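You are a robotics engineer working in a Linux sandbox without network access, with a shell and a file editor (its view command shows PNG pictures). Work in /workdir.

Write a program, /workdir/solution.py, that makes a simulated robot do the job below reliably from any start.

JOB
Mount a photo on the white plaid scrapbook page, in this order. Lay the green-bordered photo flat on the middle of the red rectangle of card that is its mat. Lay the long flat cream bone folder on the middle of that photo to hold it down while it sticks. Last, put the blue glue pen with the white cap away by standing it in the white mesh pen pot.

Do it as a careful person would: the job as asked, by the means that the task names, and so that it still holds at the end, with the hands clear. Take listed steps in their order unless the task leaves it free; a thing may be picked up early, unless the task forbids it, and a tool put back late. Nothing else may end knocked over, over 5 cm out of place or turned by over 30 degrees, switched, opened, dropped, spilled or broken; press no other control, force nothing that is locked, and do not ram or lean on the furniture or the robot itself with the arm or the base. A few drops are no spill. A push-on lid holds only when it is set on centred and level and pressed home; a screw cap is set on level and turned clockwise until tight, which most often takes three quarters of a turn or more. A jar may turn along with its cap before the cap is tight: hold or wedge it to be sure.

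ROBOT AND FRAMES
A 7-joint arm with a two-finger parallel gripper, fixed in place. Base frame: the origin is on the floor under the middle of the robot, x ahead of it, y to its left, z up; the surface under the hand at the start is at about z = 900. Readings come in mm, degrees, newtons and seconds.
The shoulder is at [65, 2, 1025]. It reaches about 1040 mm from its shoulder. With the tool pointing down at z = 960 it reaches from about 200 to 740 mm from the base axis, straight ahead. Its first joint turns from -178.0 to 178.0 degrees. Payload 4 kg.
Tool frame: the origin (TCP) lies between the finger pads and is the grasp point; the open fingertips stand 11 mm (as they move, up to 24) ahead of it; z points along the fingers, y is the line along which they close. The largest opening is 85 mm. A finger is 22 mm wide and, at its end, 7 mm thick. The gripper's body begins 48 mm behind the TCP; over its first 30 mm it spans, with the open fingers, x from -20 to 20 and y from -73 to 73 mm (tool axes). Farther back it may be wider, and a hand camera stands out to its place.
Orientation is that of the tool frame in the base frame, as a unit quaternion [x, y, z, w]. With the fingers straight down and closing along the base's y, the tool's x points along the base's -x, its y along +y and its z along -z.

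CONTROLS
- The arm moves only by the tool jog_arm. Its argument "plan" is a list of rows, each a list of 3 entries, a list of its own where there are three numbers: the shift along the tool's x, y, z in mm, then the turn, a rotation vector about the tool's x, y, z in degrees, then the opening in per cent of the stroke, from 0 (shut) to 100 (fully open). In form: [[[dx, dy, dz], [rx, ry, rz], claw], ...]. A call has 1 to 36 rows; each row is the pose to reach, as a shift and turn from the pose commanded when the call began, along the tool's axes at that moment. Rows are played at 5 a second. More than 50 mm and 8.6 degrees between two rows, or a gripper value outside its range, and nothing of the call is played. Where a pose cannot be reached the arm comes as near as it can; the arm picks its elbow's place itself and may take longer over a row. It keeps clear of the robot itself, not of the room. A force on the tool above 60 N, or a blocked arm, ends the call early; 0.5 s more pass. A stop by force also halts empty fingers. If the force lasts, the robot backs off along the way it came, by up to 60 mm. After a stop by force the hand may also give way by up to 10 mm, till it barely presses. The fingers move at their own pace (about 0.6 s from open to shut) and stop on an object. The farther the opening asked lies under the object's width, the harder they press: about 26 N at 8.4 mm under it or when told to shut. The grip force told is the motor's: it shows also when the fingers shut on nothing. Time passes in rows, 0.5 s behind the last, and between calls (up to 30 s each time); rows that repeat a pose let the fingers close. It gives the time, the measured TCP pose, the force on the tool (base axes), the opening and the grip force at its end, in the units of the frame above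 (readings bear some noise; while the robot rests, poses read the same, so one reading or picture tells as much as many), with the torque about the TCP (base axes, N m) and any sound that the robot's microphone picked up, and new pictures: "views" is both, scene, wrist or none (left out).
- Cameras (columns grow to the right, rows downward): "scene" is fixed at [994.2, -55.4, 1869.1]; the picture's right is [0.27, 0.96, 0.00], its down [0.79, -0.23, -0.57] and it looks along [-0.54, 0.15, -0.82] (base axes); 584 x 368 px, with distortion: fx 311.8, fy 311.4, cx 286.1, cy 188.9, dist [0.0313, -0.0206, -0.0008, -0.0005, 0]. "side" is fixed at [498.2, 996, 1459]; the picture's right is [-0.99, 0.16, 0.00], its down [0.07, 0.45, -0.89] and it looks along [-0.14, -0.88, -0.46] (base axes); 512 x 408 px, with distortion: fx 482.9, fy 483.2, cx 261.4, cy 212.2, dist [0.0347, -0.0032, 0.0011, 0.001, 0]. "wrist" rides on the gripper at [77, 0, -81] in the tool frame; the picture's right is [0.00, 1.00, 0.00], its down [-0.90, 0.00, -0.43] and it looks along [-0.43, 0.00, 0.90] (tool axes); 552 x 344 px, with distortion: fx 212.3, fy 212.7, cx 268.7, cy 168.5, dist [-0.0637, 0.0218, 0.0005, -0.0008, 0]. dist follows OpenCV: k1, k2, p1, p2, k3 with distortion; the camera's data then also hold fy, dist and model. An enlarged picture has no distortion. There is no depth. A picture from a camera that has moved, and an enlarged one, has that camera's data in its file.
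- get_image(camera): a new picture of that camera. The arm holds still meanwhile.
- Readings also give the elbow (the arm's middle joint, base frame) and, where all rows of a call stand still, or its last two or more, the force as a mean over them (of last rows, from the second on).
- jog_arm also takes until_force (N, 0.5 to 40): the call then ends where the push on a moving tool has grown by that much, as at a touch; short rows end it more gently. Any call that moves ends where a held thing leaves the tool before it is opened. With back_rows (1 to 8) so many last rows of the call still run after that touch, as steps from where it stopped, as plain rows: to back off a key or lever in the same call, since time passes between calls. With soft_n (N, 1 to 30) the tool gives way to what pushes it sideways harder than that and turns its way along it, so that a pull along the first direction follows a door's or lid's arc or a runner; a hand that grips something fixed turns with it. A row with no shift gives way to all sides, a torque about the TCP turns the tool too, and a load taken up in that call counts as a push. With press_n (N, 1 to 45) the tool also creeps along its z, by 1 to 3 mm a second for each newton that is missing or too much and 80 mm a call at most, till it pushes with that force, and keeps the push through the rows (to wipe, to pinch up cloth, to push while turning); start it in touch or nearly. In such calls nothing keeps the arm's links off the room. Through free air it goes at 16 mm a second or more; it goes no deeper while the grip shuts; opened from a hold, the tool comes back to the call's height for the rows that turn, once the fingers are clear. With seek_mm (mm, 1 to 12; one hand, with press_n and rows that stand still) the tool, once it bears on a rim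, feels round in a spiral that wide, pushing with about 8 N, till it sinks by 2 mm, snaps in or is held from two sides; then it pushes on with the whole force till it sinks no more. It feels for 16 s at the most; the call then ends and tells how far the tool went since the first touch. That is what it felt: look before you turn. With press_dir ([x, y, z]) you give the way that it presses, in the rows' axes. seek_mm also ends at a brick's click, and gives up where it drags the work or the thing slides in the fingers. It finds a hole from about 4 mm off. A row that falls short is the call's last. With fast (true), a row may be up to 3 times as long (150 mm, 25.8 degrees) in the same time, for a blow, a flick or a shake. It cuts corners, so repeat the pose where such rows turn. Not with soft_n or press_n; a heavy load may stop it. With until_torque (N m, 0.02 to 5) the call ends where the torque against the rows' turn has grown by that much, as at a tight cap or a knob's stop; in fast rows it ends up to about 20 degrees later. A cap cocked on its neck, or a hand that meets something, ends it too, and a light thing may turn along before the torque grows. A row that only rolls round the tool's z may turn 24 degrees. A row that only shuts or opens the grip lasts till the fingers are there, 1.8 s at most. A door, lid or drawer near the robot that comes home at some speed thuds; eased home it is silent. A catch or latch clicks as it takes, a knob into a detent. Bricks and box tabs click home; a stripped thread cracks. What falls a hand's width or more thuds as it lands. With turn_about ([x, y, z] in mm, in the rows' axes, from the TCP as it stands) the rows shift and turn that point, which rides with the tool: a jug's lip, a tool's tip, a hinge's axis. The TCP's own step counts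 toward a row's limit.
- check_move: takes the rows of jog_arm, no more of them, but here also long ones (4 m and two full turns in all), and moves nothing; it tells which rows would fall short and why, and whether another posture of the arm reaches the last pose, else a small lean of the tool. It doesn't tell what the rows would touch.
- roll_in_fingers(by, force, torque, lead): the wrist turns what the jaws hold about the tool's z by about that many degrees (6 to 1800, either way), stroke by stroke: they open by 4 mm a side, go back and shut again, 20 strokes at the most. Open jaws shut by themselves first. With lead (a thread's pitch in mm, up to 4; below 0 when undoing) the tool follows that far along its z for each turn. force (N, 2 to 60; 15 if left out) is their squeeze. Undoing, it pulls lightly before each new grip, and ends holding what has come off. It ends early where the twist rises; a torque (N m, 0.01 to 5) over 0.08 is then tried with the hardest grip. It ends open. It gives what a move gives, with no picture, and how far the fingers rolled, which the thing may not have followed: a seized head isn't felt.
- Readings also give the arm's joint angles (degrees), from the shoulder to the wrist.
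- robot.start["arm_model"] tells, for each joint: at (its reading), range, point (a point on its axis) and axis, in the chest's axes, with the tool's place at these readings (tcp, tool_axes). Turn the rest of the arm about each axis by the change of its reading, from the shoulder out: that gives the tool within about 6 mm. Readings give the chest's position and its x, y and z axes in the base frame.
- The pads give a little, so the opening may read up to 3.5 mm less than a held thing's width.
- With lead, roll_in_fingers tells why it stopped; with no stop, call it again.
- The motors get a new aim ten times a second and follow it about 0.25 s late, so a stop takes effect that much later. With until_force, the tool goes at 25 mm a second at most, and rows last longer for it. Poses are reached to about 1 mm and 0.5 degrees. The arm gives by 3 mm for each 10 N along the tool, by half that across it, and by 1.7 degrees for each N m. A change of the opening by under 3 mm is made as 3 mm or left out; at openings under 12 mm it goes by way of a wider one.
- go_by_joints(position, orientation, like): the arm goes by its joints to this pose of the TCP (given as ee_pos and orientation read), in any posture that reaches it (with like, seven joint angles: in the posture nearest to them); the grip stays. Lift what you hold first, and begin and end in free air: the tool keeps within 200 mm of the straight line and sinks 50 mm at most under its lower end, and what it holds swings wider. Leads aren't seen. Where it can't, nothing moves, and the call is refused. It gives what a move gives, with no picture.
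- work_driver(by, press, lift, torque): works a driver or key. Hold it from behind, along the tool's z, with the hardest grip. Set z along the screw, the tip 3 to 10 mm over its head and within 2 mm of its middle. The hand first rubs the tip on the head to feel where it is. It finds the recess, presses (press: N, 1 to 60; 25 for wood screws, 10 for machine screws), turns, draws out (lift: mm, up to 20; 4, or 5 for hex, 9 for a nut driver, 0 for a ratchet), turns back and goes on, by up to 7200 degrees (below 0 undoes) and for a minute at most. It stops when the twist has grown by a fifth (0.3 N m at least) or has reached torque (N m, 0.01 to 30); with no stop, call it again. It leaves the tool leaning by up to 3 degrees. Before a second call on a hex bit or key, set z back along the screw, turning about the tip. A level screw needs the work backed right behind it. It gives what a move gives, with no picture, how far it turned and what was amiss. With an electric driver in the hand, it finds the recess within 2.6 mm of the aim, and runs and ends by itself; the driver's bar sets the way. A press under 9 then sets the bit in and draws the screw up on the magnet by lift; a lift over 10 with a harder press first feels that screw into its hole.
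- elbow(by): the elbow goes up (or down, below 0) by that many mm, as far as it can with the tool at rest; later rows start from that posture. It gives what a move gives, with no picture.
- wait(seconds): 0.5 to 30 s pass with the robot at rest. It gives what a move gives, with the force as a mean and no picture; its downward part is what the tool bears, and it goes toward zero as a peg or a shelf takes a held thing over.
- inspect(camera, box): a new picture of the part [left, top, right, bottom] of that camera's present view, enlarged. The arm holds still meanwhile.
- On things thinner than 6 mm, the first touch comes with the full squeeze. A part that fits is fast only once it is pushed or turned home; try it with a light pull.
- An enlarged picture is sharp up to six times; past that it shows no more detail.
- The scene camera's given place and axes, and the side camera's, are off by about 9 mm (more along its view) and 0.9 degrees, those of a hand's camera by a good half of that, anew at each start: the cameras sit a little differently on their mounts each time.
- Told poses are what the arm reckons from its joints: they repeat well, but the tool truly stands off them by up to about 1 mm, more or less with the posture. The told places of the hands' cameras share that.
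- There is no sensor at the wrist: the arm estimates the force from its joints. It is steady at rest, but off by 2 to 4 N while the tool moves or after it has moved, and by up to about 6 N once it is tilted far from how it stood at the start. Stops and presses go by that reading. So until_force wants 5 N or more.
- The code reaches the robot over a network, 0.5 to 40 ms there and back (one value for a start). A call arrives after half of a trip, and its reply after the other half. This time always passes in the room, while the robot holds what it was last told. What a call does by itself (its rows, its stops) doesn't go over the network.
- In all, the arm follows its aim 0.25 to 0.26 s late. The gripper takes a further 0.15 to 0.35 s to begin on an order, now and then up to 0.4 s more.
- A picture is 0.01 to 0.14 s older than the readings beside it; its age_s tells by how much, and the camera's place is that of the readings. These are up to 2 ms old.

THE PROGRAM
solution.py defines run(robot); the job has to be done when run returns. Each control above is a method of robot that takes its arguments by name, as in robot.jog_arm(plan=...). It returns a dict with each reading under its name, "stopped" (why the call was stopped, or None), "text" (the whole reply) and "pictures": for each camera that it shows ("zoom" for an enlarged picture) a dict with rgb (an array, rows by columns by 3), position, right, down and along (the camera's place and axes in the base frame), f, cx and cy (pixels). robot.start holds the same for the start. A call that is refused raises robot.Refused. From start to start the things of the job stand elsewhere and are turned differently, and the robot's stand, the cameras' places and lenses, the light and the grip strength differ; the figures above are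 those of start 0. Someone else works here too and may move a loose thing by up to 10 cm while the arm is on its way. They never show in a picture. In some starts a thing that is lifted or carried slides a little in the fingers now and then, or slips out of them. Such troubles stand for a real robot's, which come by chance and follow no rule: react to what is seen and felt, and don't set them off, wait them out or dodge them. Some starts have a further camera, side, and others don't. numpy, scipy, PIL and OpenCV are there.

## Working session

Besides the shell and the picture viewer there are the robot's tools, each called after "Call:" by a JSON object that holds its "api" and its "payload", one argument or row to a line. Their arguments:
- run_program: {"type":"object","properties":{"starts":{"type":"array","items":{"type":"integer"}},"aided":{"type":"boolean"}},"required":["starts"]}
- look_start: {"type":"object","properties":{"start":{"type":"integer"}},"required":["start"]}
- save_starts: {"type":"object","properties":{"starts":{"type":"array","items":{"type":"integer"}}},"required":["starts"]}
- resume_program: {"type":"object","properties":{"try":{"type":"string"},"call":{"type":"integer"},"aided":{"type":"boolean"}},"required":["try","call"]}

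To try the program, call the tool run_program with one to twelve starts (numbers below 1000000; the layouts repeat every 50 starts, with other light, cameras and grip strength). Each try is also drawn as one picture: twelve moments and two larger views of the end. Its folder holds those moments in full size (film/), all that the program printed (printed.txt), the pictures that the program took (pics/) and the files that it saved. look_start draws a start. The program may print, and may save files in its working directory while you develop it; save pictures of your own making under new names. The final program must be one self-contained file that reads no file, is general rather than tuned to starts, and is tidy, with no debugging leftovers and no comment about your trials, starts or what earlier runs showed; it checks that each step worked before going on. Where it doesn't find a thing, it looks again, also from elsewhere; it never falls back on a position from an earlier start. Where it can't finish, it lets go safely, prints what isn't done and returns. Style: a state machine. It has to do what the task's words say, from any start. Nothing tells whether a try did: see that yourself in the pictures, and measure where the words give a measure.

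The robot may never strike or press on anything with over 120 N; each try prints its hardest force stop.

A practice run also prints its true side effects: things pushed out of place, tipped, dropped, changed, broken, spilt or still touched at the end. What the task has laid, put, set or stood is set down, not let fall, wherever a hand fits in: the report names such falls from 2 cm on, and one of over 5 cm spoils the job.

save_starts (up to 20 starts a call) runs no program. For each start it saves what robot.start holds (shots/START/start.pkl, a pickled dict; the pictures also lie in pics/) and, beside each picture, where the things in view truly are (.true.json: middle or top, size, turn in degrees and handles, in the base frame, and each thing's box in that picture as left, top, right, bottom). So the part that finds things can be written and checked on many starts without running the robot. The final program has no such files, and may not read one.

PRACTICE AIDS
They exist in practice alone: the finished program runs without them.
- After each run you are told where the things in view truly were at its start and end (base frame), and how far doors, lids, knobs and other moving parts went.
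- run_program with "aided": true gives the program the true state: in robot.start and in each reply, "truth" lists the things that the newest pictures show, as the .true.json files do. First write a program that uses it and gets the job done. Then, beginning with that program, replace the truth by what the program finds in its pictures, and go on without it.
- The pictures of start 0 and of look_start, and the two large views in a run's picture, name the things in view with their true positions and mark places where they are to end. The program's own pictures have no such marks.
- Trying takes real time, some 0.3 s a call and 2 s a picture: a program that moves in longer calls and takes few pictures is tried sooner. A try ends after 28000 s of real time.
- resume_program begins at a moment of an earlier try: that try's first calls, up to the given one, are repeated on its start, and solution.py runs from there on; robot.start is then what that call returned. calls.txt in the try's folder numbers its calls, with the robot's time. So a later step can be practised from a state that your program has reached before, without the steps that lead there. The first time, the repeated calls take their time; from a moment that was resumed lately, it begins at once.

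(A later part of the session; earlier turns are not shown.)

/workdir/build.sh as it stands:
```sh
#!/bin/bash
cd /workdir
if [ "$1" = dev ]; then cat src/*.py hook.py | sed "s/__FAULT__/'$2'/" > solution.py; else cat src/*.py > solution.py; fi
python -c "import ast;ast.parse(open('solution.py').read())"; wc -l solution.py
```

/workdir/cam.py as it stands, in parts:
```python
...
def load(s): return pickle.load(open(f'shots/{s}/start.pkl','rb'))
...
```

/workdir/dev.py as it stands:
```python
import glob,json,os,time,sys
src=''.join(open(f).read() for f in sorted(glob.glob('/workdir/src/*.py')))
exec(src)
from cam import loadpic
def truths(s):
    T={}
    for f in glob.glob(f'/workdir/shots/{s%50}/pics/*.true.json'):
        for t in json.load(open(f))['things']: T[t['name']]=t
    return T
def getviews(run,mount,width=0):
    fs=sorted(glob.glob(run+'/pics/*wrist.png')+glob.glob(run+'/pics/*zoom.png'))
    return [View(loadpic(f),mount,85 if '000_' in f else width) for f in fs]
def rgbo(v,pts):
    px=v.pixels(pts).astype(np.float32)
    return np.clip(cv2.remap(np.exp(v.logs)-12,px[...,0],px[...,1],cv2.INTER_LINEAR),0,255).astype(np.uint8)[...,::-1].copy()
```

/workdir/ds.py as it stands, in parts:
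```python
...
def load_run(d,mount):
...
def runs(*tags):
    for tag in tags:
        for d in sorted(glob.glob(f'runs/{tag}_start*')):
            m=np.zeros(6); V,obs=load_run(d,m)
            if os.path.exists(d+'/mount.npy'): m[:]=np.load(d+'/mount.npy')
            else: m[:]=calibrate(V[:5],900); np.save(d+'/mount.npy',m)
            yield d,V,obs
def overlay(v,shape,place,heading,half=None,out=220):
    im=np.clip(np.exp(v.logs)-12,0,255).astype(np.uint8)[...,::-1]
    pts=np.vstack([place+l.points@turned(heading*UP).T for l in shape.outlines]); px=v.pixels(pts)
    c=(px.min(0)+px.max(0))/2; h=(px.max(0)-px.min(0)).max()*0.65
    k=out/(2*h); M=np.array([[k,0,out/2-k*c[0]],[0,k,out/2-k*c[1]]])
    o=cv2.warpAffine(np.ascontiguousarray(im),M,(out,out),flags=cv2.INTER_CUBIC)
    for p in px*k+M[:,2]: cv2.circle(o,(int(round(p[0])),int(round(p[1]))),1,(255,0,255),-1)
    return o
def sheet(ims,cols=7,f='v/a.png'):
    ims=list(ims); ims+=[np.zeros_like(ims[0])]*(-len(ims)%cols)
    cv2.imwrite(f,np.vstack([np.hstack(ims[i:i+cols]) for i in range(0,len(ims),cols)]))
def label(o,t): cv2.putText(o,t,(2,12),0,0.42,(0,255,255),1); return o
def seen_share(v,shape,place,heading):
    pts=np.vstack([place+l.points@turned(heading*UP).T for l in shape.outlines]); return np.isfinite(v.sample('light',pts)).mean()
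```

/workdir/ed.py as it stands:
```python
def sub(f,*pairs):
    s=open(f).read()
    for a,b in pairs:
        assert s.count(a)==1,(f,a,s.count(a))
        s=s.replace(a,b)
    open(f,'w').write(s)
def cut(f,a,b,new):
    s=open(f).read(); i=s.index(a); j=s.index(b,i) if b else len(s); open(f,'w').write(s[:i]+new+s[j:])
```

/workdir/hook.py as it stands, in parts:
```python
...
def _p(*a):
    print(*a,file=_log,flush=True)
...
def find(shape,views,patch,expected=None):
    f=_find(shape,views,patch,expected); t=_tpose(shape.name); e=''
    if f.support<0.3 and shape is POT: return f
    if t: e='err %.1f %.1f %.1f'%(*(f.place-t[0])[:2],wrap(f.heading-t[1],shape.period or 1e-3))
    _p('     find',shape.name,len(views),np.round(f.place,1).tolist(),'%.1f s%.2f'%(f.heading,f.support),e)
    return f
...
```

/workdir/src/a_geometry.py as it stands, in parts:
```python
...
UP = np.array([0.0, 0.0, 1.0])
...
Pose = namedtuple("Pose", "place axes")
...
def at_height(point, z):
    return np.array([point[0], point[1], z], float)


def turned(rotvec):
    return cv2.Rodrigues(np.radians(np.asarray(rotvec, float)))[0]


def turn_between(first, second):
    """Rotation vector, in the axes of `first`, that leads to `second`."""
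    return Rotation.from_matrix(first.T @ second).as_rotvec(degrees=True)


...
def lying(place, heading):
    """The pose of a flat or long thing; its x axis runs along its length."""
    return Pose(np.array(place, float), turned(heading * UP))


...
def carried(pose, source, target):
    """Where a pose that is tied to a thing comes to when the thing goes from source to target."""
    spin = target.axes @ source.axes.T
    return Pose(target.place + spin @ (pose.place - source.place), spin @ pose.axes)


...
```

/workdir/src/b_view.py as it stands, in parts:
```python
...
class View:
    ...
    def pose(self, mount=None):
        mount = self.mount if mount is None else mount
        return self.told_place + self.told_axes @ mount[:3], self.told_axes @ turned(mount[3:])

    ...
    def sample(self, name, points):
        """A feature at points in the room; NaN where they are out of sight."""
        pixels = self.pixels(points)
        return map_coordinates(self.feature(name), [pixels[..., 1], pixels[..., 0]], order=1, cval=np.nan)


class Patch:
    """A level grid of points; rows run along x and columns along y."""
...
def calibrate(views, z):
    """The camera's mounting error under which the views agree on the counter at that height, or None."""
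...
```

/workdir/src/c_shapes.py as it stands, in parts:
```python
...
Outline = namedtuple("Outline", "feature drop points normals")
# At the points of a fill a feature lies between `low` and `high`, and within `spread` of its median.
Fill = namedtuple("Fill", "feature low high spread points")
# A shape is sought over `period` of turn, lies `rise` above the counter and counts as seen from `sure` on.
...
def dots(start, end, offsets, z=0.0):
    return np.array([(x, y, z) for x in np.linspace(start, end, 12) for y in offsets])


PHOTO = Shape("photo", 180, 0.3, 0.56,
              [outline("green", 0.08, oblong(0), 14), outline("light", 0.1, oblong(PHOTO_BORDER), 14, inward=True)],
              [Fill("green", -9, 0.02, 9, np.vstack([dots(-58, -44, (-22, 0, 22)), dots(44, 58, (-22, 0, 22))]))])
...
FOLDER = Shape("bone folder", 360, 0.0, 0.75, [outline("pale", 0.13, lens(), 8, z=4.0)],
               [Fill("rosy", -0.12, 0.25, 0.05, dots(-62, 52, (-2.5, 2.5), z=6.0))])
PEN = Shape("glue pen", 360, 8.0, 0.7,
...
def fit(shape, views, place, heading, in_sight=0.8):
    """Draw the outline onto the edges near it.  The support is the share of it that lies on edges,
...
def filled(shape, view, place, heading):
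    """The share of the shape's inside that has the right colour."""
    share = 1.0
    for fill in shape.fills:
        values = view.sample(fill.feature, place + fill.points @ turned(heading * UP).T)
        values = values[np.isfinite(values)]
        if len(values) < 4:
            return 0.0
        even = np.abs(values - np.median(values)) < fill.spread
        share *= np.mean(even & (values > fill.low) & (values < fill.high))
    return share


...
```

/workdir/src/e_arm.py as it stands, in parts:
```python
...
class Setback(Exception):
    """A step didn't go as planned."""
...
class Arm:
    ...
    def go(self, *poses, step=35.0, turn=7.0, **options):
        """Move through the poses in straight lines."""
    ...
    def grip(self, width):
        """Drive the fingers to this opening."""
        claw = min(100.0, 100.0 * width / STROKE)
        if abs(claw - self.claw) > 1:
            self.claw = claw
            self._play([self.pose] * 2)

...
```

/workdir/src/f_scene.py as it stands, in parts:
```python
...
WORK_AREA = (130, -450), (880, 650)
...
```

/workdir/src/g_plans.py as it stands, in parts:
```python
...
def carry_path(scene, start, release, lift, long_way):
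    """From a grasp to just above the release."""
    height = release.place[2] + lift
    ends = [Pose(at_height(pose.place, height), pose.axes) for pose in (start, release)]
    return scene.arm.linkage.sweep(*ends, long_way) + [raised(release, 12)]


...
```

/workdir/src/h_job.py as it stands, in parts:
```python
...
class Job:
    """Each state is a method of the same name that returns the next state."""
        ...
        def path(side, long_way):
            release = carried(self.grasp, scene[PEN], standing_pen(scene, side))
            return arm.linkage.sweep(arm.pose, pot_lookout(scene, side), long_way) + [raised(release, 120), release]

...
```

Call:
{"api": "run_program", "payload": {
  "starts": [0,15],
  "aided": true
}}

```text
start 0: the program ran to its end; ended at 223 s after 108 calls; force stops 0; side effects: none; picture: runs/017_start0/film.png
truly, at the start (base frame, mm): green matted photo middle [370.0, 80.0, 900.0], its own corners [[321.0, 147.0, 900.0], [330.0, 7.0, 900.0], [419.0, 13.0, 900.0], [410.0, 153.0, 900.0]], 100% lying open; red matted photo middle [735.0, 95.0, 903.0], its own corners [[692.0, 24.0, 903.0], [817.0, 86.0, 903.0], [778.0, 166.0, 903.0], [652.0, 104.0, 903.0]], 100% lying open; bone folder middle [398.0, 404.0, 903.0], turned -169.0 degrees; glue pen middle [732.0, -197.0, 909.0], turned -84.0 degrees; pen pot middle [255.0, 302.0, 949.0], turned 65.0 degrees; round paper ornament middle [608.0, -40.0, 905.0], turned 0.0 degrees; bow tail middle [584.0, -120.0, 906.0]; paper bell middle [599.0, -123.0, 905.0], turned 0.0 degrees; striped paper ornament middle [620.0, -82.0, 905.0], turned 1.0 degrees; bow tail middle [625.0, -102.0, 904.0]; adhesive roll middle [361.0, -259.0, 910.0], turned 0.0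 degrees; tape gun cover middle [335.0, -288.0, 934.0], turned to -0.0 degrees (shut 0.0, open 120.0); plaid scrapbook page middle [700.0, 0.0, 903.0], its own corners [[547.0, -152.0, 903.0], [852.0, -153.0, 903.0], [852.0, 152.0, 903.0], [548.0, 152.0, 903.0]], 100% lying open; tape gun middle [341.0, -322.0, 915.0], turned 0.0 degrees
truly, at the end (base frame, mm): green matted photo middle [734.0, 94.0, 904.0], its own corners [[777.0, 165.0, 904.0], [652.0, 104.0, 904.0], [691.0, 24.0, 904.0], [817.0, 85.0, 904.0]], 100% lying open; red matted photo middle [735.0, 94.0, 903.0], its own corners [[692.0, 23.0, 903.0], [818.0, 85.0, 903.0], [778.0, 165.0, 903.0], [653.0, 103.0, 903.0]], 100% lying open; bone folder middle [734.0, 96.0, 907.0], turned -154.0 degrees; glue pen middle [260.0, 283.0, 964.0], turned 21.0 degrees; pen pot middle [255.0, 302.0, 949.0], turned 65.0 degrees; pen cap middle [264.0, 271.0, 1011.0], turned 21.0 degrees
truly, parts that move: tape gun cover turns from 0 (shut) to 120 (open) degrees: -0 at the start, -0 to -0 on the way, -0 at the end; tape gun trigger slides from 0 (shut) to 6 (open) mm: -0 at the start, -0 to -0 on the way, -0 at the end; tape gun roller turns from 0 (shut) to 360 (open) degrees: 0 at the start, 0 to 0 on the way, 0 at the end; rubber roller turns from 0 (shut) to 360 (open) degrees: 0 at the start, 0 to 0 on the way, 0 at the end
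All done.

start 15: the program ran to its end; ended at 218 s after 108 calls; force stops 0; side effects: none; picture: runs/017_start15/film.png
truly, at the start (base frame, mm): green matted photo middle [370.0, -20.0, 900.0], its own corners [[321.0, 47.0, 900.0], [330.0, -93.0, 900.0], [419.0, -87.0, 900.0], [410.0, 53.0, 900.0]], 100% lying open; red matted photo middle [735.0, -5.0, 903.0], its own corners [[692.0, -76.0, 903.0], [817.0, -14.0, 903.0], [778.0, 66.0, 903.0], [652.0, 4.0, 903.0]], 100% lying open; bone folder middle [397.0, 71.0, 903.0], turned 180.0 degrees; glue pen middle [732.0, -297.0, 909.0], turned -84.0 degrees; pen pot middle [312.0, 247.0, 949.0], turned -132.0 degrees; tape gun cover middle [335.0, -388.0, 934.0], turned to -0.0 degrees (shut 0.0, open 120.0); adhesive roll middle [361.0, -359.0, 910.0], turned 0.0 degrees; tape gun middle [341.0, -422.0, 915.0], turned 0.0 degrees; tape gun trigger middle [280.0, -473.0, 917.0], slid to -0.0 (shut 0.0, open 6.0); bow tail middle [584.0, -220.0, 906.0]; paper bell middle [599.0, -223.0, 905.0], turned 0.0 degrees; bow tail middle [621.0, -255.0, 903.0]; chipboard tag middle [522.0, -480.0, 901.0], turned -91.0 degrees; striped paper ornament middle [620.0, -182.0, 905.0], turned 1.0 degrees; round paper ornament middle [608.0, -140.0, 905.0], turned 0.0 degrees; wooden star middle [634.0, -470.0, 902.0], turned -82.0 degrees
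truly, at the end (base frame, mm): green matted photo middle [735.0, -6.0, 904.0], its own corners [[778.0, 65.0, 904.0], [652.0, 3.0, 904.0], [692.0, -77.0, 904.0], [817.0, -15.0, 904.0]], 100% lying open; red matted photo middle [735.0, -6.0, 903.0], its own corners [[692.0, -77.0, 903.0], [818.0, -16.0, 903.0], [779.0, 64.0, 903.0], [653.0, 3.0, 903.0]], 100% lying open; bone folder middle [734.0, -4.0, 907.0], turned -153.0 degrees; glue pen middle [310.0, 228.0, 964.0], turned -2.0 degrees; pen pot middle [312.0, 247.0, 949.0], turned -132.0 degrees; pen cap middle [310.0, 215.0, 1010.0], turned -2.0 degrees; rubber roller middle [530.0, 560.0, 916.0], turned to 0.0 degrees (shut 0.0, open 360.0); top drawer middle [457.0, 350.0, 779.0], slid to 0.0 (shut 0.0, open 475.0); journaling card middle [650.0, 360.0, 900.0], its own corners [[617.0, 413.0, 900.0], [608.0, 313.0, 900.0], [684.0, 307.0, 900.0], [692.0, 406.0, 900.0]], 100% lying open
truly, parts that move: tape gun cover turns from 0 (shut) to 120 (open) degrees: -0 at the start, -0 to -0 on the way, -0 at the end; tape gun trigger slides from 0 (shut) to 6 (open) mm: -0 at the start, -0 to -0 on the way, -0 at the end; rubber roller turns from 0 (shut) to 360 (open) degrees: 0 at the start, 0 to 0 on the way, 0 at the end; top drawer slides from 0 (shut) to 475 (open) mm: 0 at the start, 0 to 0 on the way, 0 at the end; left cupboard door turns from 0 (shut) to 108 (open) degrees: 0 at the start, 0 to 0 on the way, 0 at the end; second drawer slides from 0 (shut) to 475 (open) mm: 0 at the start, 0 to 0 on the way, 0 at the end
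All done.
```

```bash
cd /workdir && python s.py 017; grep -A16 "^STAND_PEN" runs/017_start0/log.txt | cut -c1-150 | head -18; cat > t15.py <<'E'
from ds import *
d,V,obs=[r for r in runs('016') if r[0].endswith('start4')][0]
ims=[]
for v in V[:8]:
    f=fit(FOLDER,[v],[178,34,900],-86); print(v.file,v.state,f, seen_share(v,FOLDER,np.array([178,34,900.]),-86))
    ims.append(label(overlay(v,FOLDER,np.array([178,34,900.]),-86,out=260),'%.2f'%f.support))
f=find(FOLDER,V[:5],Patch(*WORK_AREA,900,2.0)); print(f)
for v in V[:5]:
    g=fit(FOLDER,[v],f.place,f.heading)
    ims.append(label(overlay(v,FOLDER,f.place,f.heading,out=260),'false %.2f'%g.support))
for v in V:
    if v.state=='PICK_FOLDER':
        g=fit(FOLDER,[v],[700,-209,900],-132.3)
        if g.support>.5: ims.append(label(overlay(v,FOLDER,g.place,g.heading,out=260),'false %.2f'%g.support))
sheet(ims,5)
E
python t15.py
```

```text
017_start0 S sl pi ca la cP pF lF cF fN pN rN fN tc sN sN cN
     S find red mat 5 [733.9, 94.6, 903.4] 26.2 s0.82 err -1.1 -0.4 -0.2
     rN INHAND pen cap [44.4 -1.6 32.4] -> [44.3  0.4 32.3]
     tc NOTE fault: droop
017_start15 S sl pi ca la cP pF lF cF fN pN rN fN tc sN sN cN
     tc NOTE fault: droop
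STAND_PEN
     truth moved glue pen [410.0, -53.0, 907.0] -> [410.0, -53.0, 1045.0] -1.0 90
  #96 jog_a8 t196 [410.1, 20.3, 1060.0] F [-0.7, 1.1, -2.4] w 14.1 q [42, 28, 3, 97, 42, 98, -139]  
     truth moved glue pen [410.0, -53.0, 1045.0] -> [322.0, 281.0, 1074.0] 20.0 13
  #97 jog_a20 t201 [322.3, 282.4, 1149.8] F [1.0, -2.0, 0.0] w 14.1 q [30, 5, -5, 83, -13, 86, -105]  
  #98 get_image
STAND_PEN
  #99 jog_a13 t204 [322.6, 283.6, 1149.7] F [0.9, -2.3, 0.2] w 14.1 q [30, 6, -5, 83, -13, 86, -106]  
  #100 get_image
     find pen pot 1 [254.1, 303.9, 900.0] -0.0 s0.83 err -0.9 1.9 -0.0
     truth moved glue pen [322.0, 282.0, 1074.0] -> [259.0, 288.0, 1082.0] 21.0 9
  #101 jog_a4 t205 [268.6, 264.1, 1153.3] F [2.8, -1.6, 0.4] w 14.1 q [20, -3, 1, 101, -36, 84, -84]  
     truth moved glue pen [259.0, 288.0, 1082.0] -> [258.0, 288.0, 965.0] 21.0 9
  #102 jog_a33 t212 [268.4, 264.0, 1035.9] F [2.2, -2.1, 1.3] w 14.1 q [19, 1, 1, 118, -40, 66, -69] stopped in row 32: the force on the tool changed 
     truth moved glue pen [258.0, 288.0, 965.0] -> [260.0, 283.0, 964.0] 21.0 14
  #103 jog_a2 t214 [268.4, 264.0, 1035.9] F [2.3, -2.0, 0.7] w 30.0 q [19, 1, 1, 118, -40, 66, -69]  
  #104 jog_a5 t215 [277.8, 237.9, 1072.7] F [3.2, -1.4, 1.6] w 30.0 q [16, 0, 3, 113, -37, 75, -70]  
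CHECK_PEN
runs/016_start4/pics/003_wrist.png SURVEY Found(place=array([179.63626154,  34.6902118 , 900.        ]), heading=np.float64(-84.84943049953318), support=0.6220238095238095) 0.6904761904761905
runs/016_start4/pics/005_wrist.png SURVEY Found(place=array([177.44615415,  34.48358415, 900.        ]), heading=np.float64(-85.16815603387079), support=0.5208333333333334) 1.0
runs/016_start4/pics/008_wrist.png SURVEY Found(place=array([178.,  34., 900.]), heading=np.float64(-86.0), support=0.0) 0.0
runs/016_start4/pics/010_wrist.png SURVEY Found(place=array([177.53719741,  32.26863914, 900.        ]), heading=np.float64(-84.03057455985177), support=0.4444444444444444) 0.5714285714285714
runs/016_start4/pics/013_wrist.png SURVEY Found(place=array([178.87644656,  34.11614683, 900.        ]), heading=np.float64(-86.01270631369982), support=0.0) 0.16666666666666666
runs/016_start4/pics/016_wrist.png SURVEY Found(place=array([178.,  34., 900.]), heading=np.float64(-86.0), support=0.0) 0.0
runs/016_start4/pics/018_wrist.png SLIDE_PHOTO Found(place=array([177.59459397,  33.55229999, 900.        ]), heading=np.float64(-85.07031927026675), support=0.6337719298245614) 0.9047619047619048
runs/016_start4/pics/023_wrist.png SLIDE_PHOTO Found(place=array([178.26188302,  25.2238961 , 900.        ]), heading=np.float64(-85.33672750250125), support=0.26785714285714285) 0.3333333333333333
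Found(place=array([672.91298945, -87.51592313, 900.        ]), heading=np.float64(45.40788042871398), support=0.6904761904761905)
```

View /workdir/v/a.png

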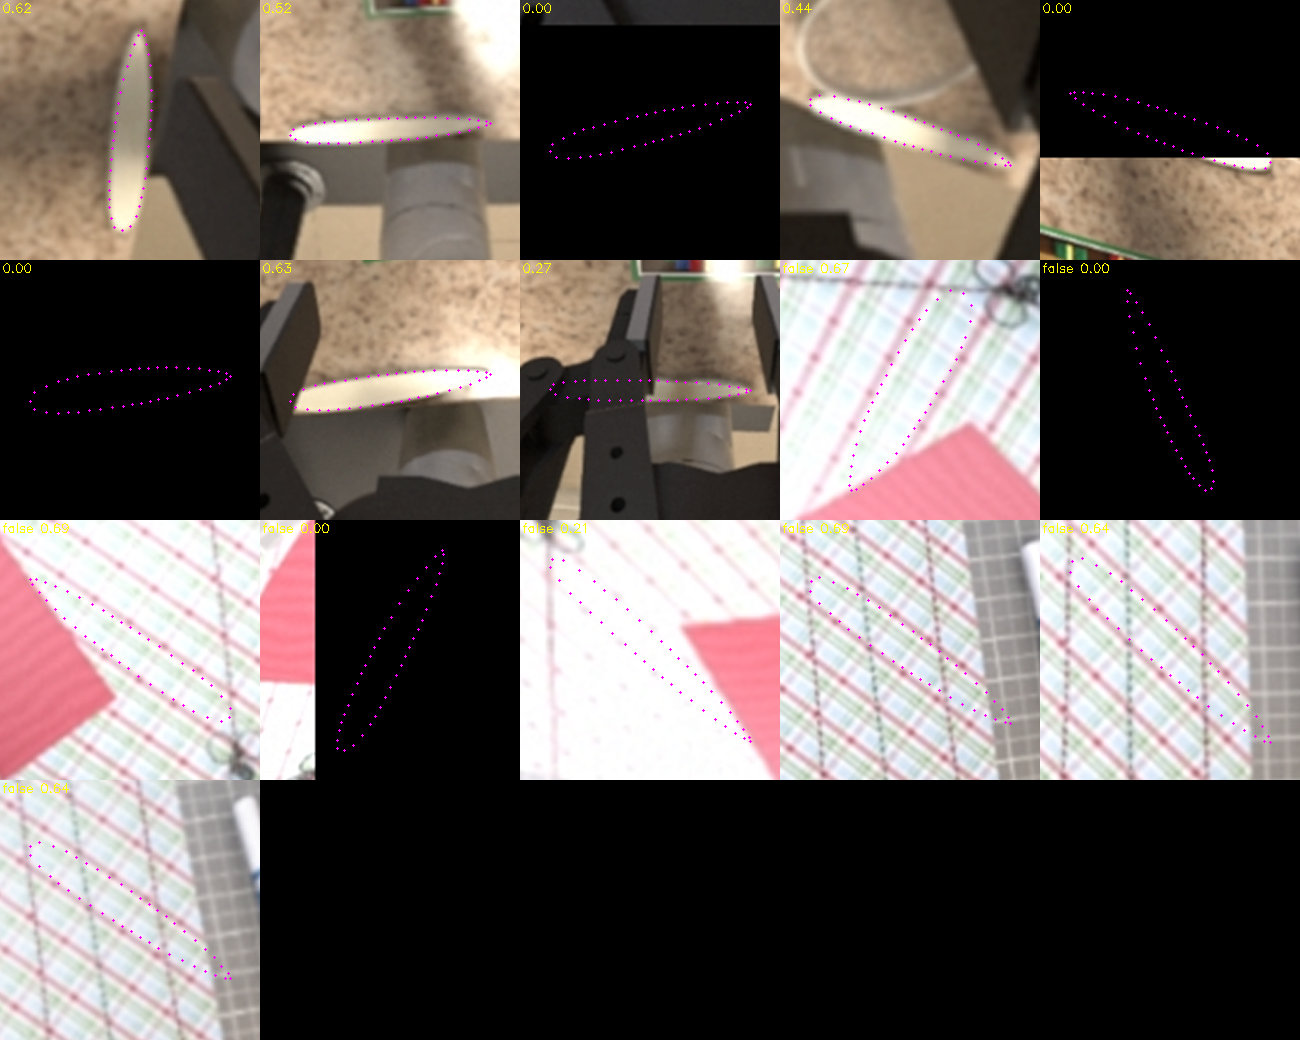

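```bash
cd /workdir && cat > t16.py <<'E'
from ds import *
import pickle
from multiprocessing import Pool
def job(d):
    m=np.zeros(6); V,obs=load_run(d,m)
    if os.path.exists(d+'/mount.npy'): m[:]=np.load(d+'/mount.npy')
    else: m[:]=calibrate(V[:5],900); np.save(d+'/mount.npy',m)
    out=[]
    s=int(d.split('start')[1]); T=truths(s); f0=T['bone folder']; mat=np.array(T['red matted photo']['centre'],float)
    # true ones
    for i,name,p,h in obs:
        if name=='bone folder' and seen_share(V[i],FOLDER,p,h)>0.8 and V[i].state!='SLIDE_PHOTO':
            f=fit(FOLDER,[V[i]],p,h); out.append((d,i,1,V[i].state,f))
    for i,v in enumerate(V[:7]):
        p=at_height(f0['centre'],900)
        if seen_share(v,FOLDER,p,f0['yaw'])>0.8: out.append((d,i,2,v.state,fit(FOLDER,[v],p,f0['yaw'])))
    for i,v in enumerate(V):
        if v.state in('SURVEY','CHECK_PHOTO','FIND_PEN') and np.isfinite(v.sample('light',(mat+[-30,-120,0])[None]))[0]:
            f=find(FOLDER,[v],Patch(mat+[-150,-220,0],mat+[100,-70,0],900,2.0))
            if np.linalg.norm((f.place-mat)[:2])>40: out.append((d,i,0,v.state,f))
    res=[]
    for d_,i,k,st,f in out:
        v=V[i]; pts=f.place+np.array([(x,y,6.) for x in np.arange(-62,53,3.) for y in(-2.5,2.5)])@turned(f.heading*UP).T
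        prof={n:v.sample(n,pts) for n in ('light','rosy','blue','tan')}
        o=fit(FOLDER._replace(fills=[]),[v],f.place,f.heading)
        res.append((d_,i,k,st,tuple(f),o.support,prof))
    return res
if __name__=='__main__':
    ds_=sorted(glob.glob('runs/01[2-7]_start*'))
    with Pool(os.cpu_count()) as P: R=sum(P.map(job,ds_),[])
    pickle.dump(R,open('v/folder.pkl','wb'))
    for k in (1,2,0):
        s=np.array([r[4][2] for r in R if r[2]==k]); o=np.array([r[5] for r in R if r[2]==k])
        print(k,len(s),np.percentile(s,[0,2,10,50,90,98,100]).round(2),np.percentile(o,[0,2,10,50,90,98,100]).round(2))
E
nproc; time python t16.py
```

```text
2
1 113 [0.67 0.74 0.81 0.95 1.   1.   1.  ] [0.74 0.75 0.81 0.98 1.   1.   1.  ]
2 145 [0.44 0.52 0.77 0.98 1.   1.   1.  ] [0.5  0.55 0.79 0.98 1.   1.   1.  ]
0 416 [0.26 0.45 0.56 0.62 0.69 0.71 0.74] [0.26 0.45 0.57 0.64 0.7  0.74 0.77]
real	0m36.464s
user	1m7.416s
sys	0m1.488s
```

```bash
cd /workdir && cat > t17.py <<'E'
import pickle,numpy as np
R=pickle.load(open('v/folder.pkl','rb'))
K=np.array([r[2] for r in R]); O=np.array([r[5] for r in R])
def show(name,val):
    val=np.array(val)
    print('%-26s'%name,'true',np.nanpercentile(val[K>0],[0,2,10,50,90,98,100]).round(3),'false',np.nanpercentile(val[(K==0)&(O>.55)],[0,2,10,50,90,98,100]).round(3))
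for n in ('light','rosy','blue','tan'):
    P=[np.nanmean(r[6][n].reshape(-1,2),1) for r in R]
    show(n+' median',[np.nanmedian(p) for p in P])
    for lag in (1,2): show(n+' mean|d%d|'%lag,[np.nanmean(np.abs(p[lag:]-p[:-lag])) for p in P])
    show(n+' bend',[np.nanmean(np.abs(p[4:]-2*p[2:-2]+p[:-4])) for p in P])
    show(n+' medbend',[np.nanmedian(np.abs(p[4:]-2*p[2:-2]+p[:-4])) for p in P])
E
python t17.py 2>/dev/null
```

```text
light median               true [4.769 5.163 5.294 5.485 5.584 5.586 5.587] false [5.247 5.364 5.433 5.524 5.572 5.582 5.584]
light mean|d1|             true [0.001 0.001 0.002 0.005 0.008 0.01  0.064] false [0.004 0.006 0.011 0.021 0.039 0.049 0.067]
light mean|d2|             true [0.001 0.001 0.003 0.007 0.012 0.017 0.124] false [0.005 0.008 0.013 0.025 0.045 0.059 0.08 ]
light bend                 true [0.001 0.002 0.004 0.007 0.014 0.017 0.179] false [0.009 0.013 0.022 0.042 0.075 0.095 0.135]
light medbend              true [0.001 0.002 0.003 0.006 0.012 0.016 0.057] false [0.006 0.009 0.017 0.037 0.063 0.081 0.105]
rosy median                true [-0.043 -0.029 -0.001  0.04   0.093  0.12   0.134] false [-0.095 -0.085 -0.075 -0.033 -0.007  0.012  0.035]
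rosy mean|d1|              true [0.001 0.001 0.002 0.003 0.004 0.005 0.011] false [0.003 0.005 0.008 0.013 0.019 0.022 0.024]
rosy mean|d2|              true [0.    0.001 0.002 0.003 0.005 0.006 0.02 ] false [0.006 0.009 0.014 0.023 0.032 0.036 0.04 ]
rosy bend                  true [0.001 0.001 0.003 0.004 0.008 0.01  0.03 ] false [0.008 0.013 0.019 0.034 0.048 0.053 0.062]
rosy medbend               true [0.001 0.001 0.002 0.004 0.007 0.01  0.012] false [0.004 0.009 0.015 0.028 0.042 0.048 0.063]
blue median                true [-0.329 -0.277 -0.245 -0.143 -0.007  0.02   0.078] false [-0.083 -0.053 -0.022  0.025  0.091  0.114  0.137]
blue mean|d1|              true [0.001 0.002 0.002 0.003 0.005 0.007 0.02 ] false [0.002 0.004 0.006 0.009 0.014 0.018 0.023]
blue mean|d2|              true [0.001 0.002 0.003 0.005 0.008 0.013 0.037] false [0.003 0.007 0.01  0.016 0.023 0.03  0.039]
blue bend                  true [0.001 0.002 0.003 0.005 0.009 0.011 0.06 ] false [0.004 0.009 0.014 0.023 0.034 0.043 0.055]
blue medbend               true [0.001 0.002 0.003 0.004 0.008 0.01  0.013] false [0.004 0.007 0.012 0.021 0.032 0.041 0.054]
tan median                 true [-0.035 -0.001  0.01   0.108  0.156  0.176  0.206] false [-0.054 -0.038 -0.021  0.002  0.031  0.043  0.052]
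tan mean|d1|               true [0.001 0.001 0.002 0.003 0.005 0.006 0.019] false [0.002 0.003 0.005 0.008 0.012 0.014 0.016]
tan mean|d2|               true [0.001 0.002 0.002 0.004 0.006 0.008 0.035] false [0.004 0.005 0.008 0.012 0.017 0.021 0.025]
tan bend                   true [0.002 0.002 0.003 0.005 0.008 0.012 0.055] false [0.006 0.008 0.013 0.021 0.029 0.034 0.039]
tan medbend                true [0.001 0.002 0.002 0.004 0.007 0.009 0.017] false [0.004 0.007 0.01  0.017 0.026 0.031 0.04 ]
```

```bash
cd /workdir && cat > e.py <<'E'
from ed import *
sub('src/c_shapes.py',
('''# At the points of a fill a feature lies between `low` and `high`, and within `spread` of its median.
Fill = namedtuple("Fill", "feature low high spread points")''',
'''# At the points of a fill a feature lies between `low` and `high`, and within `spread` of its median;
# its mean step from point to point is under `grain`.
Fill = namedtuple("Fill", "feature low high spread points grain", defaults=[9])'''),
('''[Fill("rosy", -0.12, 0.25, 0.05, dots(-62, 52, (-2.5, 2.5), z=6.0))])''','''[Fill("rosy", -0.12, 0.25, 0.1, dots(-62, 52, (-2.5, 2.5), z=6.0), grain=0.012)])'''),
('''        share *= np.mean(even & (values > fill.low) & (values < fill.high))
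''','''        smooth = np.clip(2 - np.abs(np.diff(values)).mean() / fill.grain, 0, 1)
        share *= smooth * np.mean(even & (values > fill.low) & (values < fill.high))
'''))
E
python e.py; python t16.py; python - <<'E'
import pickle
R=pickle.load(open('/workdir/v/folder.pkl','rb'))
for r in R:
    if r[2]>0 and r[4][2]<0.77 or r[2]==0 and r[4][2]>.58: print(r[0],r[1],r[2],r[3],round(r[4][2],2),round(r[5],2),r[4][0].round())
E
```

```text
1 113 [0.74 0.75 0.81 0.98 1.   1.   1.  ] [0.74 0.75 0.81 0.98 1.   1.   1.  ]
2 145 [0.   0.52 0.79 0.98 1.   1.   1.  ] [0.5  0.55 0.79 0.98 1.   1.   1.  ]
0 416 [0.   0.   0.   0.08 0.58 0.67 0.69] [0.26 0.45 0.57 0.62 0.67 0.71 0.74]
runs/012_start11 4 0 SURVEY 0.61 0.67 [567. -33. 900.]
runs/012_start13 64 0 FIND_PEN 0.58 0.6 [568. -82. 900.]
runs/012_start13 72 0 FIND_PEN 0.6 0.57 [ 531. -119.  900.]
runs/012_start14 0 0 SURVEY 0.6 0.57 [614. -36. 900.]
runs/012_start14 4 0 SURVEY 0.64 0.64 [594. -57. 900.]
runs/012_start17 4 0 SURVEY 0.62 0.64 [567. -83. 900.]
runs/012_start6 4 0 SURVEY 0.62 0.62 [537. -63. 900.]
runs/012_start9 4 0 SURVEY 0.61 0.67 [565. -31. 900.]
runs/013_start18 0 0 SURVEY 0.69 0.69 [671. -39. 900.]
runs/013_start18 4 0 SURVEY 0.64 0.64 [551. -48. 900.]
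runs/013_start18 54 0 FIND_PEN 0.59 0.71 [566. -32. 900.]
runs/013_start19 4 0 SURVEY 0.64 0.64 [566. -35. 900.]
runs/013_start19 40 0 FIND_PEN 0.6 0.64 [567. -34. 900.]
runs/013_start19 48 0 FIND_PEN 0.69 0.64 [573. -28. 900.]
runs/013_start19 56 0 FIND_PEN 0.69 0.64 [566. -35. 900.]
runs/013_start19 72 0 FIND_PEN 0.67 0.6 [566. -35. 900.]
runs/013_start19 80 0 FIND_PEN 0.68 0.67 [566. -34. 900.]
runs/013_start20 18 1 PICK_FOLDER 0.74 0.74 [302. 112. 900.]
runs/013_start20 20 1 PICK_FOLDER 0.74 0.74 [302. 112. 900.]
runs/013_start20 24 1 PICK_FOLDER 0.74 0.74 [302. 111. 900.]
runs/013_start21 0 0 SURVEY 0.68 0.69 [720. -39. 900.]
runs/013_start21 4 0 SURVEY 0.62 0.6 [583. -30. 900.]
runs/013_start21 40 0 FIND_PEN 0.62 0.69 [593. -20. 900.]
runs/013_start21 48 0 FIND_PEN 0.69 0.67 [615. -33. 900.]
runs/013_start21 64 0 FIND_PEN 0.64 0.67 [593. -57. 900.]
runs/013_start21 80 0 FIND_PEN 0.63 0.71 [587. -25. 900.]
runs/013_start22 4 0 SURVEY 0.6 0.57 [549. -50. 900.]
runs/013_start22 56 0 FIND_PEN 0.66 0.67 [575. -25. 900.]
runs/013_start22 64 0 FIND_PEN 0.64 0.64 [542. -58. 900.]
runs/013_start22 72 0 FIND_PEN 0.64 0.69 [570. -29. 900.]
runs/013_start22 80 0 FIND_PEN 0.67 0.68 [569. -30. 900.]
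runs/013_start25 0 2 SURVEY 0.48 0.55 [284. 279. 900.]
runs/013_start25 71 0 FIND_PEN 0.64 0.62 [550. -48. 900.]
runs/013_start25 72 0 FIND_PEN 0.64 0.67 [564. -33. 900.]
runs/014_start26 3 2 SURVEY 0.68 0.68 [382. 160. 900.]
runs/014_start27 4 0 SURVEY 0.64 0.64 [ 539. -115.  900.]
runs/014_start29 0 2 SURVEY 0.0 0.55 [227. 358. 900.]
runs/014_start64 2 0 SURVEY 0.66 0.67 [730. -30. 900.]
runs/014_start64 4 0 SURVEY 0.67 0.67 [599. -47. 900.]
runs/015_start31 0 2 SURVEY 0.6 0.6 [237. 204. 900.]
runs/015_start32 0 2 SURVEY 0.76 0.76 [307. 265. 900.]
runs/015_start33 0 2 SURVEY 0.62 0.6 [281. 194. 900.]
runs/015_start35 0 2 SURVEY 0.48 0.5 [323. 310. 900.]
runs/015_start35 3 2 SURVEY 0.71 0.69 [323. 310. 900.]
runs/015_start35 0 0 SURVEY 0.67 0.67 [723. -39. 900.]
runs/015_start36 0 2 SURVEY 0.76 0.79 [407. 355. 900.]
runs/015_start36 4 0 SURVEY 0.67 0.62 [536. -75. 900.]
runs/015_start37 0 0 SURVEY 0.69 0.69 [721. -39. 900.]
runs/015_start39 4 0 SURVEY 0.58 0.62 [548. -46. 900.]
runs/016_start12 3 2 SURVEY 0.52 0.52 [265. 317. 900.]
runs/016_start12 0 0 SURVEY 0.69 0.69 [723. -38. 900.]
runs/016_start4 4 0 SURVEY 0.6 0.62 [551. -99. 900.]
runs/017_start0 0 2 SURVEY 0.55 0.55 [397. 405. 900.]
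runs/017_start15 2 0 SURVEY 0.6 0.57 [585. -78. 900.]
runs/017_start15 4 0 SURVEY 0.6 0.57 [598. -97. 900.]
runs/017_start15 5 0 SURVEY 0.65 0.68 [727. -81. 900.]
runs/017_start15 13 0 CHECK_PHOTO 0.62 0.62 [722. -85. 900.]
```

```bash
cd /workdir && cat > t15.py <<'E'
from ds import *
import pickle
R=pickle.load(open('v/folder.pkl','rb'))
sel=[r for r in R if r[2]==0 and r[4][2]>.655][:12]+[r for r in R if r[2]==1 and r[4][2]<.8][:6]
ims=[]
for r in sel:
    m=np.load(r[0]+'/mount.npy'); V,_=load_run(r[0],m)
    ims.append(label(overlay(V[r[1]],FOLDER,r[4][0],r[4][1],out=250),'%s %d %.2f'%(r[0][5:],r[2],r[4][2])))
sheet(ims,6)
E
python t15.py
```

```text
(no output)
```

View /workdir/v/a.png

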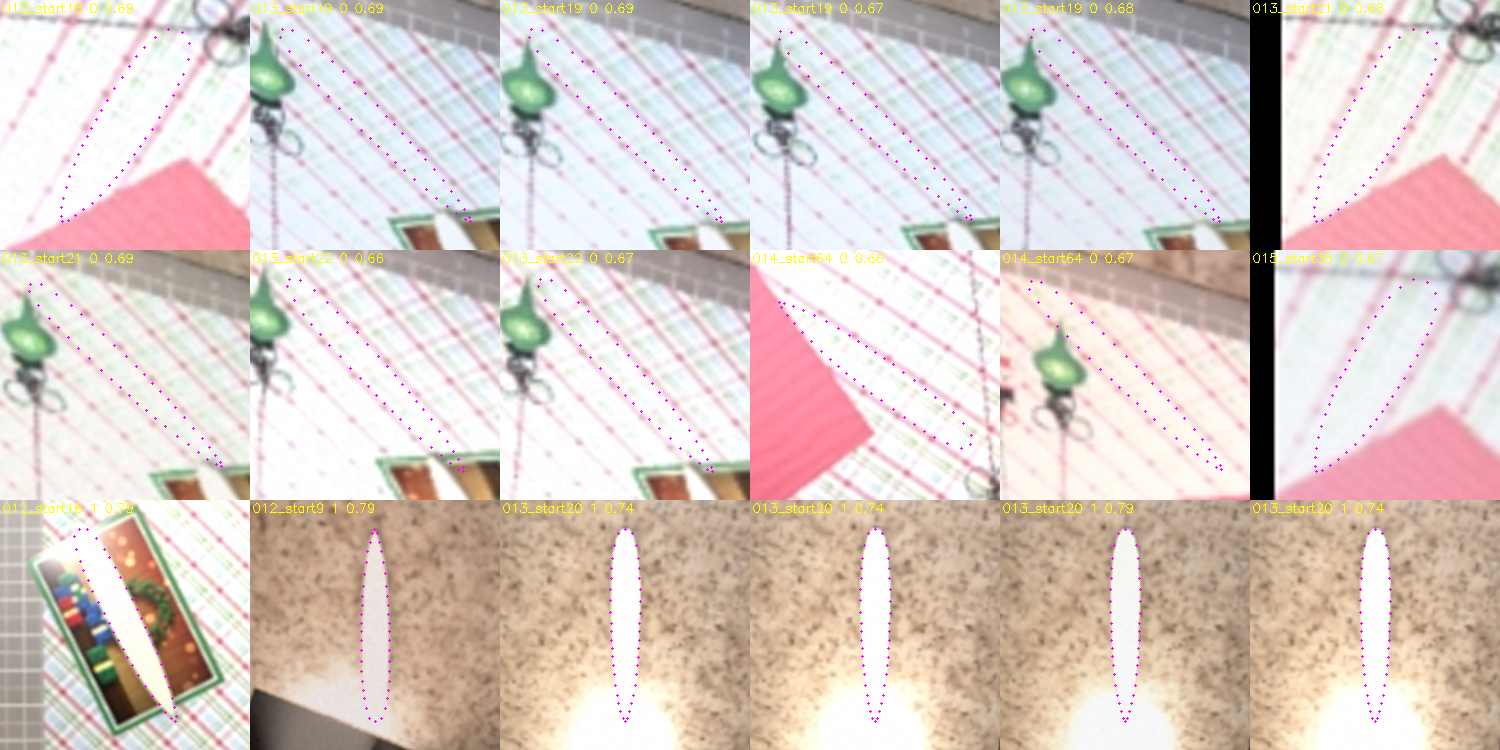

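```bash
cd /workdir && cat >> hook.py <<'E'
if 'page' in _FAULT:
    _lf=Job.lay_folder; _spots=[(-60,35,60),(-105,-5,75),(-120,-40,20),(-20,-95,10)]
    def _l(self):
        if not _spots: return _lf(self)
        dx,dy,h=_spots.pop(0); arm,scene=self.arm,self.scene
        goals=[lying(scene[PHOTO].place+[dx,dy,0],h+k) for k in(0,180)]
        goal=min(goals,key=lambda g:np.linalg.norm(turn_between(g.axes,self.transfer.goal.axes)))
        arm.go(*carry_path(scene,arm.pose,carried(self.grasp,scene[FOLDER],goal),self.transfer.lift,False)[:-1],step=25.0)
        arm.go(Pose(at_height(arm.pose.place,960),arm.pose.axes))
        arm.grip(35); _p('     NOTE fault: folder dropped',dx,dy,h)
        raise Setback('dropped')
    Job.lay_folder=_l
E
./build.sh dev page
```

```text
1458 solution.py
```

Call:
{"api": "run_program", "payload": {
  "starts": [1,2,3],
  "aided": true
}}

```text
start 1: the program ran to its end; ended at 473 s after 228 calls; force stops 0; side effects: none; picture: runs/018_start1/film.png
truly, at the start (base frame, mm): green matted photo middle [320.0, 80.0, 900.0], its own corners [[271.0, 147.0, 900.0], [280.0, 7.0, 900.0], [369.0, 13.0, 900.0], [360.0, 153.0, 900.0]], 100% lying open; red matted photo middle [685.0, 95.0, 903.0], its own corners [[642.0, 24.0, 903.0], [767.0, 86.0, 903.0], [728.0, 166.0, 903.0], [602.0, 104.0, 903.0]], 100% lying open; bone folder middle [333.0, 300.0, 903.0], turned 88.0 degrees; glue pen middle [682.0, -197.0, 909.0], turned -84.0 degrees; pen pot middle [238.0, 279.0, 949.0], turned -77.0 degrees; round paper ornament middle [558.0, -40.0, 905.0], turned 0.0 degrees; bow tail middle [534.0, -120.0, 906.0]; striped paper ornament middle [570.0, -81.0, 905.0], turned 1.0 degrees; paper bell middle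 [549.0, -123.0, 905.0], turned 0.0 degrees; bow tail middle [575.0, -102.0, 904.0]; plaid scrapbook page middle [650.0, 0.0, 903.0], its own corners [[497.0, -152.0, 903.0], [802.0, -152.0, 903.0], [802.0, 152.0, 903.0], [498.0, 153.0, 903.0]], 100% lying open; adhesive roll middle [311.0, -259.0, 910.0], turned 0.0 degrees; tape gun cover middle [285.0, -288.0, 934.0], turned to -0.0 degrees (shut 0.0, open 120.0); hanging twine middle [701.0, -49.0, 904.0]
truly, at the end (base frame, mm): green matted photo middle [683.0, 99.0, 904.0], its own corners [[724.0, 171.0, 904.0], [600.0, 105.0, 904.0], [642.0, 27.0, 904.0], [765.0, 92.0, 904.0]], 100% lying open; red matted photo middle [682.0, 98.0, 903.0], its own corners [[640.0, 27.0, 903.0], [765.0, 91.0, 903.0], [724.0, 170.0, 903.0], [599.0, 106.0, 903.0]], 100% lying open; bone folder middle [662.0, 3.0, 906.0], turned 9.0 degrees; glue pen middle [682.0, -197.0, 909.0], turned -84.0 degrees; pen pot middle [238.0, 279.0, 949.0], turned -77.0 degrees; round paper ornament middle [558.0, -39.0, 905.0], turned 0.0 degrees; striped paper ornament middle [570.0, -81.0, 905.0], turned 1.0 degrees; bow tail middle [535.0, -120.0, 906.0]; bow loop middle [599.0, -51.0, 904.0]; bow loop middle [601.0, -32.0, 904.0]; bow tail middle [576.0, -101.0, 904.0]; paper bell middle [550.0, -123.0, 905.0], turned 1.0 degrees; red gem middle [566.0, -113.0, 904.0], turned -70.0 degrees; bow loop middle [609.0, -75.0, 904.0]; bow loop middle [580.0, -118.0, 904.0]; bow loop middle [610.0, -90.0, 904.0]
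truly, parts that move: tape gun cover turns from 0 (shut) to 120 (open) degrees: -0 at the start, -0 to -0 on the way, -0 at the end; tape gun roller turns from 0 (shut) to 360 (open) degrees: 0 at the start, 0 to 0 on the way, 0 at the end; tape gun trigger slides from 0 (shut) to 6 (open) mm: -0 at the start, -0 to -0 on the way, -0 at the end; rubber roller turns from 0 (shut) to 360 (open) degrees: 0 at the start, 0 to 0 on the way, 0 at the end; top drawer slides from 0 (shut) to 475 (open) mm: 0 at the start, 0 to 0 on the way, 0 at the end; embosser lever turns from 0 (shut) to 30 (open) degrees: -0 at the start, -0 to -0 on the way, -0 at the end; left cupboard door turns from 0 (shut) to 108 (open) degrees: 0 at the start, 0 to 0 on the way, 0 at the end; second drawer slides from 0 (shut) to 475 (open) mm: 0 at the start, 0 to 0 on the way, 0 at the end
LAY_FOLDER: dropped
LAY_FOLDER: dropped
LAY_FOLDER: dropped
LAY_FOLDER: dropped
CHECK_FOLDER: the bone folder isn't to be seen
CHECK_FOLDER: the bone folder isn't to be seen
CHECK_FOLDER: the bone folder isn't to be seen
CHECK_FOLDER: the bone folder isn't to be seen
CHECK_FOLDER: the bone folder isn't to be seen
CHECK_FOLDER: the bone folder isn't to be seen
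CHECK_FOLDER: the bone folder isn't to be seen
Not done: the bone folder on the middle of the photo; the glue pen standing in the pot

start 2: the program ran to its end; ended at 495 s after 236 calls; force stops 0; side effects: bone folder was let fall 3 cm into its place; picture: runs/018_start2/film.png
truly, at the start (base frame, mm): green matted photo middle [370.0, -20.0, 900.0], its own corners [[321.0, 47.0, 900.0], [330.0, -93.0, 900.0], [419.0, -87.0, 900.0], [410.0, 53.0, 900.0]], 100% lying open; red matted photo middle [735.0, -5.0, 903.0], its own corners [[692.0, -76.0, 903.0], [817.0, -14.0, 903.0], [778.0, 66.0, 903.0], [652.0, 4.0, 903.0]], 100% lying open; bone folder middle [300.0, 239.0, 903.0], turned -89.0 degrees; glue pen middle [732.0, -297.0, 909.0], turned -84.0 degrees; pen pot middle [379.0, 295.0, 949.0], turned -64.0 degrees
truly, at the end (base frame, mm): green matted photo middle [730.0, -2.0, 904.0], its own corners [[771.0, 70.0, 904.0], [647.0, 4.0, 904.0], [690.0, -74.0, 904.0], [813.0, -8.0, 904.0]], 100% lying open; red matted photo middle [731.0, -2.0, 903.0], its own corners [[689.0, -74.0, 903.0], [813.0, -9.0, 903.0], [772.0, 70.0, 903.0], [648.0, 5.0, 903.0]], 100% lying open; bone folder middle [708.0, -95.0, 906.0], turned 11.0 degrees; glue pen middle [732.0, -297.0, 909.0], turned -84.0 degrees; pen pot middle [379.0, 295.0, 949.0], turned -64.0 degrees; round paper ornament middle [607.0, -139.0, 905.0], turned 0.0 degrees; striped paper ornament middle [620.0, -181.0, 905.0], turned 2.0 degrees; bow tail middle [584.0, -220.0, 906.0]; bow loop middle [650.0, -132.0, 904.0]; bow loop middle [648.0, -151.0, 904.0]; paper bell middle [600.0, -223.0, 905.0], turned 1.0 degrees; bow tail middle [626.0, -201.0,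 904.0]; red gem middle [616.0, -213.0, 904.0], turned -70.0 degrees; bow loop middle [659.0, -174.0, 904.0]; bow loop middle [630.0, -217.0, 904.0]; bow loop middle [660.0, -189.0, 904.0]
truly, parts that move: tape gun cover turns from 0 (shut) to 120 (open) degrees: -0 at the start, -0 to -0 on the way, -0 at the end; tape gun trigger slides from 0 (shut) to 6 (open) mm: -0 at the start, -0 to -0 on the way, -0 at the end; tape gun roller turns from 0 (shut) to 360 (open) degrees: 0 at the start, 0 to 0 on the way, 0 at the end; rubber roller turns from 0 (shut) to 360 (open) degrees: 0 at the start, 0 to 0 on the way, 0 at the end; top drawer slides from 0 (shut) to 475 (open) mm: 0 at the start, 0 to 0 on the way, 0 at the end; embosser lever turns from 0 (shut) to 30 (open) degrees: -0 at the start, -0 to -0 on the way, -0 at the end
LAY_FOLDER: dropped
LAY_FOLDER: dropped
LAY_FOLDER: dropped
LAY_FOLDER: dropped
CHECK_FOLDER: the bone folder isn't to be seen
CHECK_FOLDER: the bone folder isn't to be seen
CHECK_FOLDER: the bone folder isn't to be seen
CHECK_FOLDER: the bone folder isn't to be seen
CHECK_FOLDER: the bone folder isn't to be seen
CHECK_FOLDER: the bone folder isn't to be seen
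CHECK_FOLDER: the bone folder isn't to be seen
Not done: the bone folder on the middle of the photo; the glue pen standing in the pot

start 3: the program ran to its end; ended at 439 s after 222 calls; force stops 0; side effects: bone folder was let fall 3 cm into its place; picture: runs/018_start3/film.png
truly, at the start (base frame, mm): green matted photo middle [320.0, -20.0, 900.0], its own corners [[271.0, 47.0, 900.0], [280.0, -93.0, 900.0], [369.0, -87.0, 900.0], [360.0, 53.0, 900.0]], 100% lying open; red matted photo middle [685.0, -5.0, 903.0], its own corners [[642.0, -76.0, 903.0], [767.0, -14.0, 903.0], [728.0, 66.0, 903.0], [602.0, 4.0, 903.0]], 100% lying open; bone folder middle [303.0, 244.0, 903.0], turned 47.0 degrees; glue pen middle [682.0, -297.0, 909.0], turned -84.0 degrees; pen pot middle [239.0, 390.0, 949.0], turned 104.0 degrees
truly, at the end (base frame, mm): green matted photo middle [683.0, -1.0, 904.0], its own corners [[723.0, 72.0, 904.0], [600.0, 4.0, 904.0], [644.0, -74.0, 904.0], [766.0, -6.0, 904.0]], 100% lying open; red matted photo middle [684.0, -5.0, 903.0], its own corners [[642.0, -76.0, 903.0], [767.0, -13.0, 903.0], [727.0, 67.0, 903.0], [602.0, 4.0, 903.0]], 100% lying open; bone folder middle [662.0, -99.0, 906.0], turned 10.0 degrees; glue pen middle [682.0, -297.0, 909.0], turned -84.0 degrees; pen pot middle [239.0, 390.0, 949.0], turned 104.0 degrees; round paper ornament middle [559.0, -140.0, 905.0], turned 0.0 degrees; bow loop middle [601.0, -133.0, 904.0]; striped paper ornament middle [570.0, -182.0, 905.0], turned 1.0 degrees; bow loop middle [600.0, -151.0, 904.0]; bow tail middle [534.0, -220.0, 906.0]; bow tail middle [575.0, -202.0, 904.0]; bow loop middle [609.0, -176.0, 904.0]; red gem middle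 [566.0, -215.0, 904.0], turned -70.0 degrees; paper bell middle [549.0, -223.0, 905.0], turned 0.0 degrees; plaid scrapbook page middle [650.0, -100.0, 903.0], its own corners [[498.0, -253.0, 903.0], [802.0, -252.0, 903.0], [802.0, 53.0, 903.0], [497.0, 52.0, 903.0]], 100% lying open; bow loop middle [610.0, -191.0, 904.0]
truly, parts that move: tape gun cover turns from 0 (shut) to 120 (open) degrees: -0 at the start, -0 to -0 on the way, -0 at the end; tape gun roller turns from 0 (shut) to 360 (open) degrees: 0 at the start, 0 to 0 on the way, 0 at the end; tape gun trigger slides from 0 (shut) to 6 (open) mm: -0 at the start, -0 to -0 on the way, -0 at the end; rubber roller turns from 0 (shut) to 360 (open) degrees: 0 at the start, 0 to 0 on the way, 0 at the end; top drawer slides from 0 (shut) to 475 (open) mm: 0 at the start, 0 to 0 on the way, 0 at the end; embosser lever turns from 0 (shut) to 30 (open) degrees: -0 at the start, -0 to -0 on the way, -0 at the end; embossing die slides from 0 (shut) to 12 (open) mm: -0 at the start, -0 to -0 on the way, -0 at the end
LAY_FOLDER: dropped
LAY_FOLDER: dropped
LAY_FOLDER: dropped
LAY_FOLDER: dropped
CHECK_FOLDER: the bone folder isn't to be seen
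CHECK_FOLDER: the bone folder isn't to be seen
CHECK_FOLDER: the bone folder isn't to be seen
CHECK_FOLDER: the bone folder isn't to be seen
CHECK_FOLDER: the bone folder isn't to be seen
CHECK_FOLDER: the bone folder isn't to be seen
CHECK_FOLDER: the bone folder isn't to be seen
Not done: the bone folder on the middle of the photo; the glue pen standing in the pot
```

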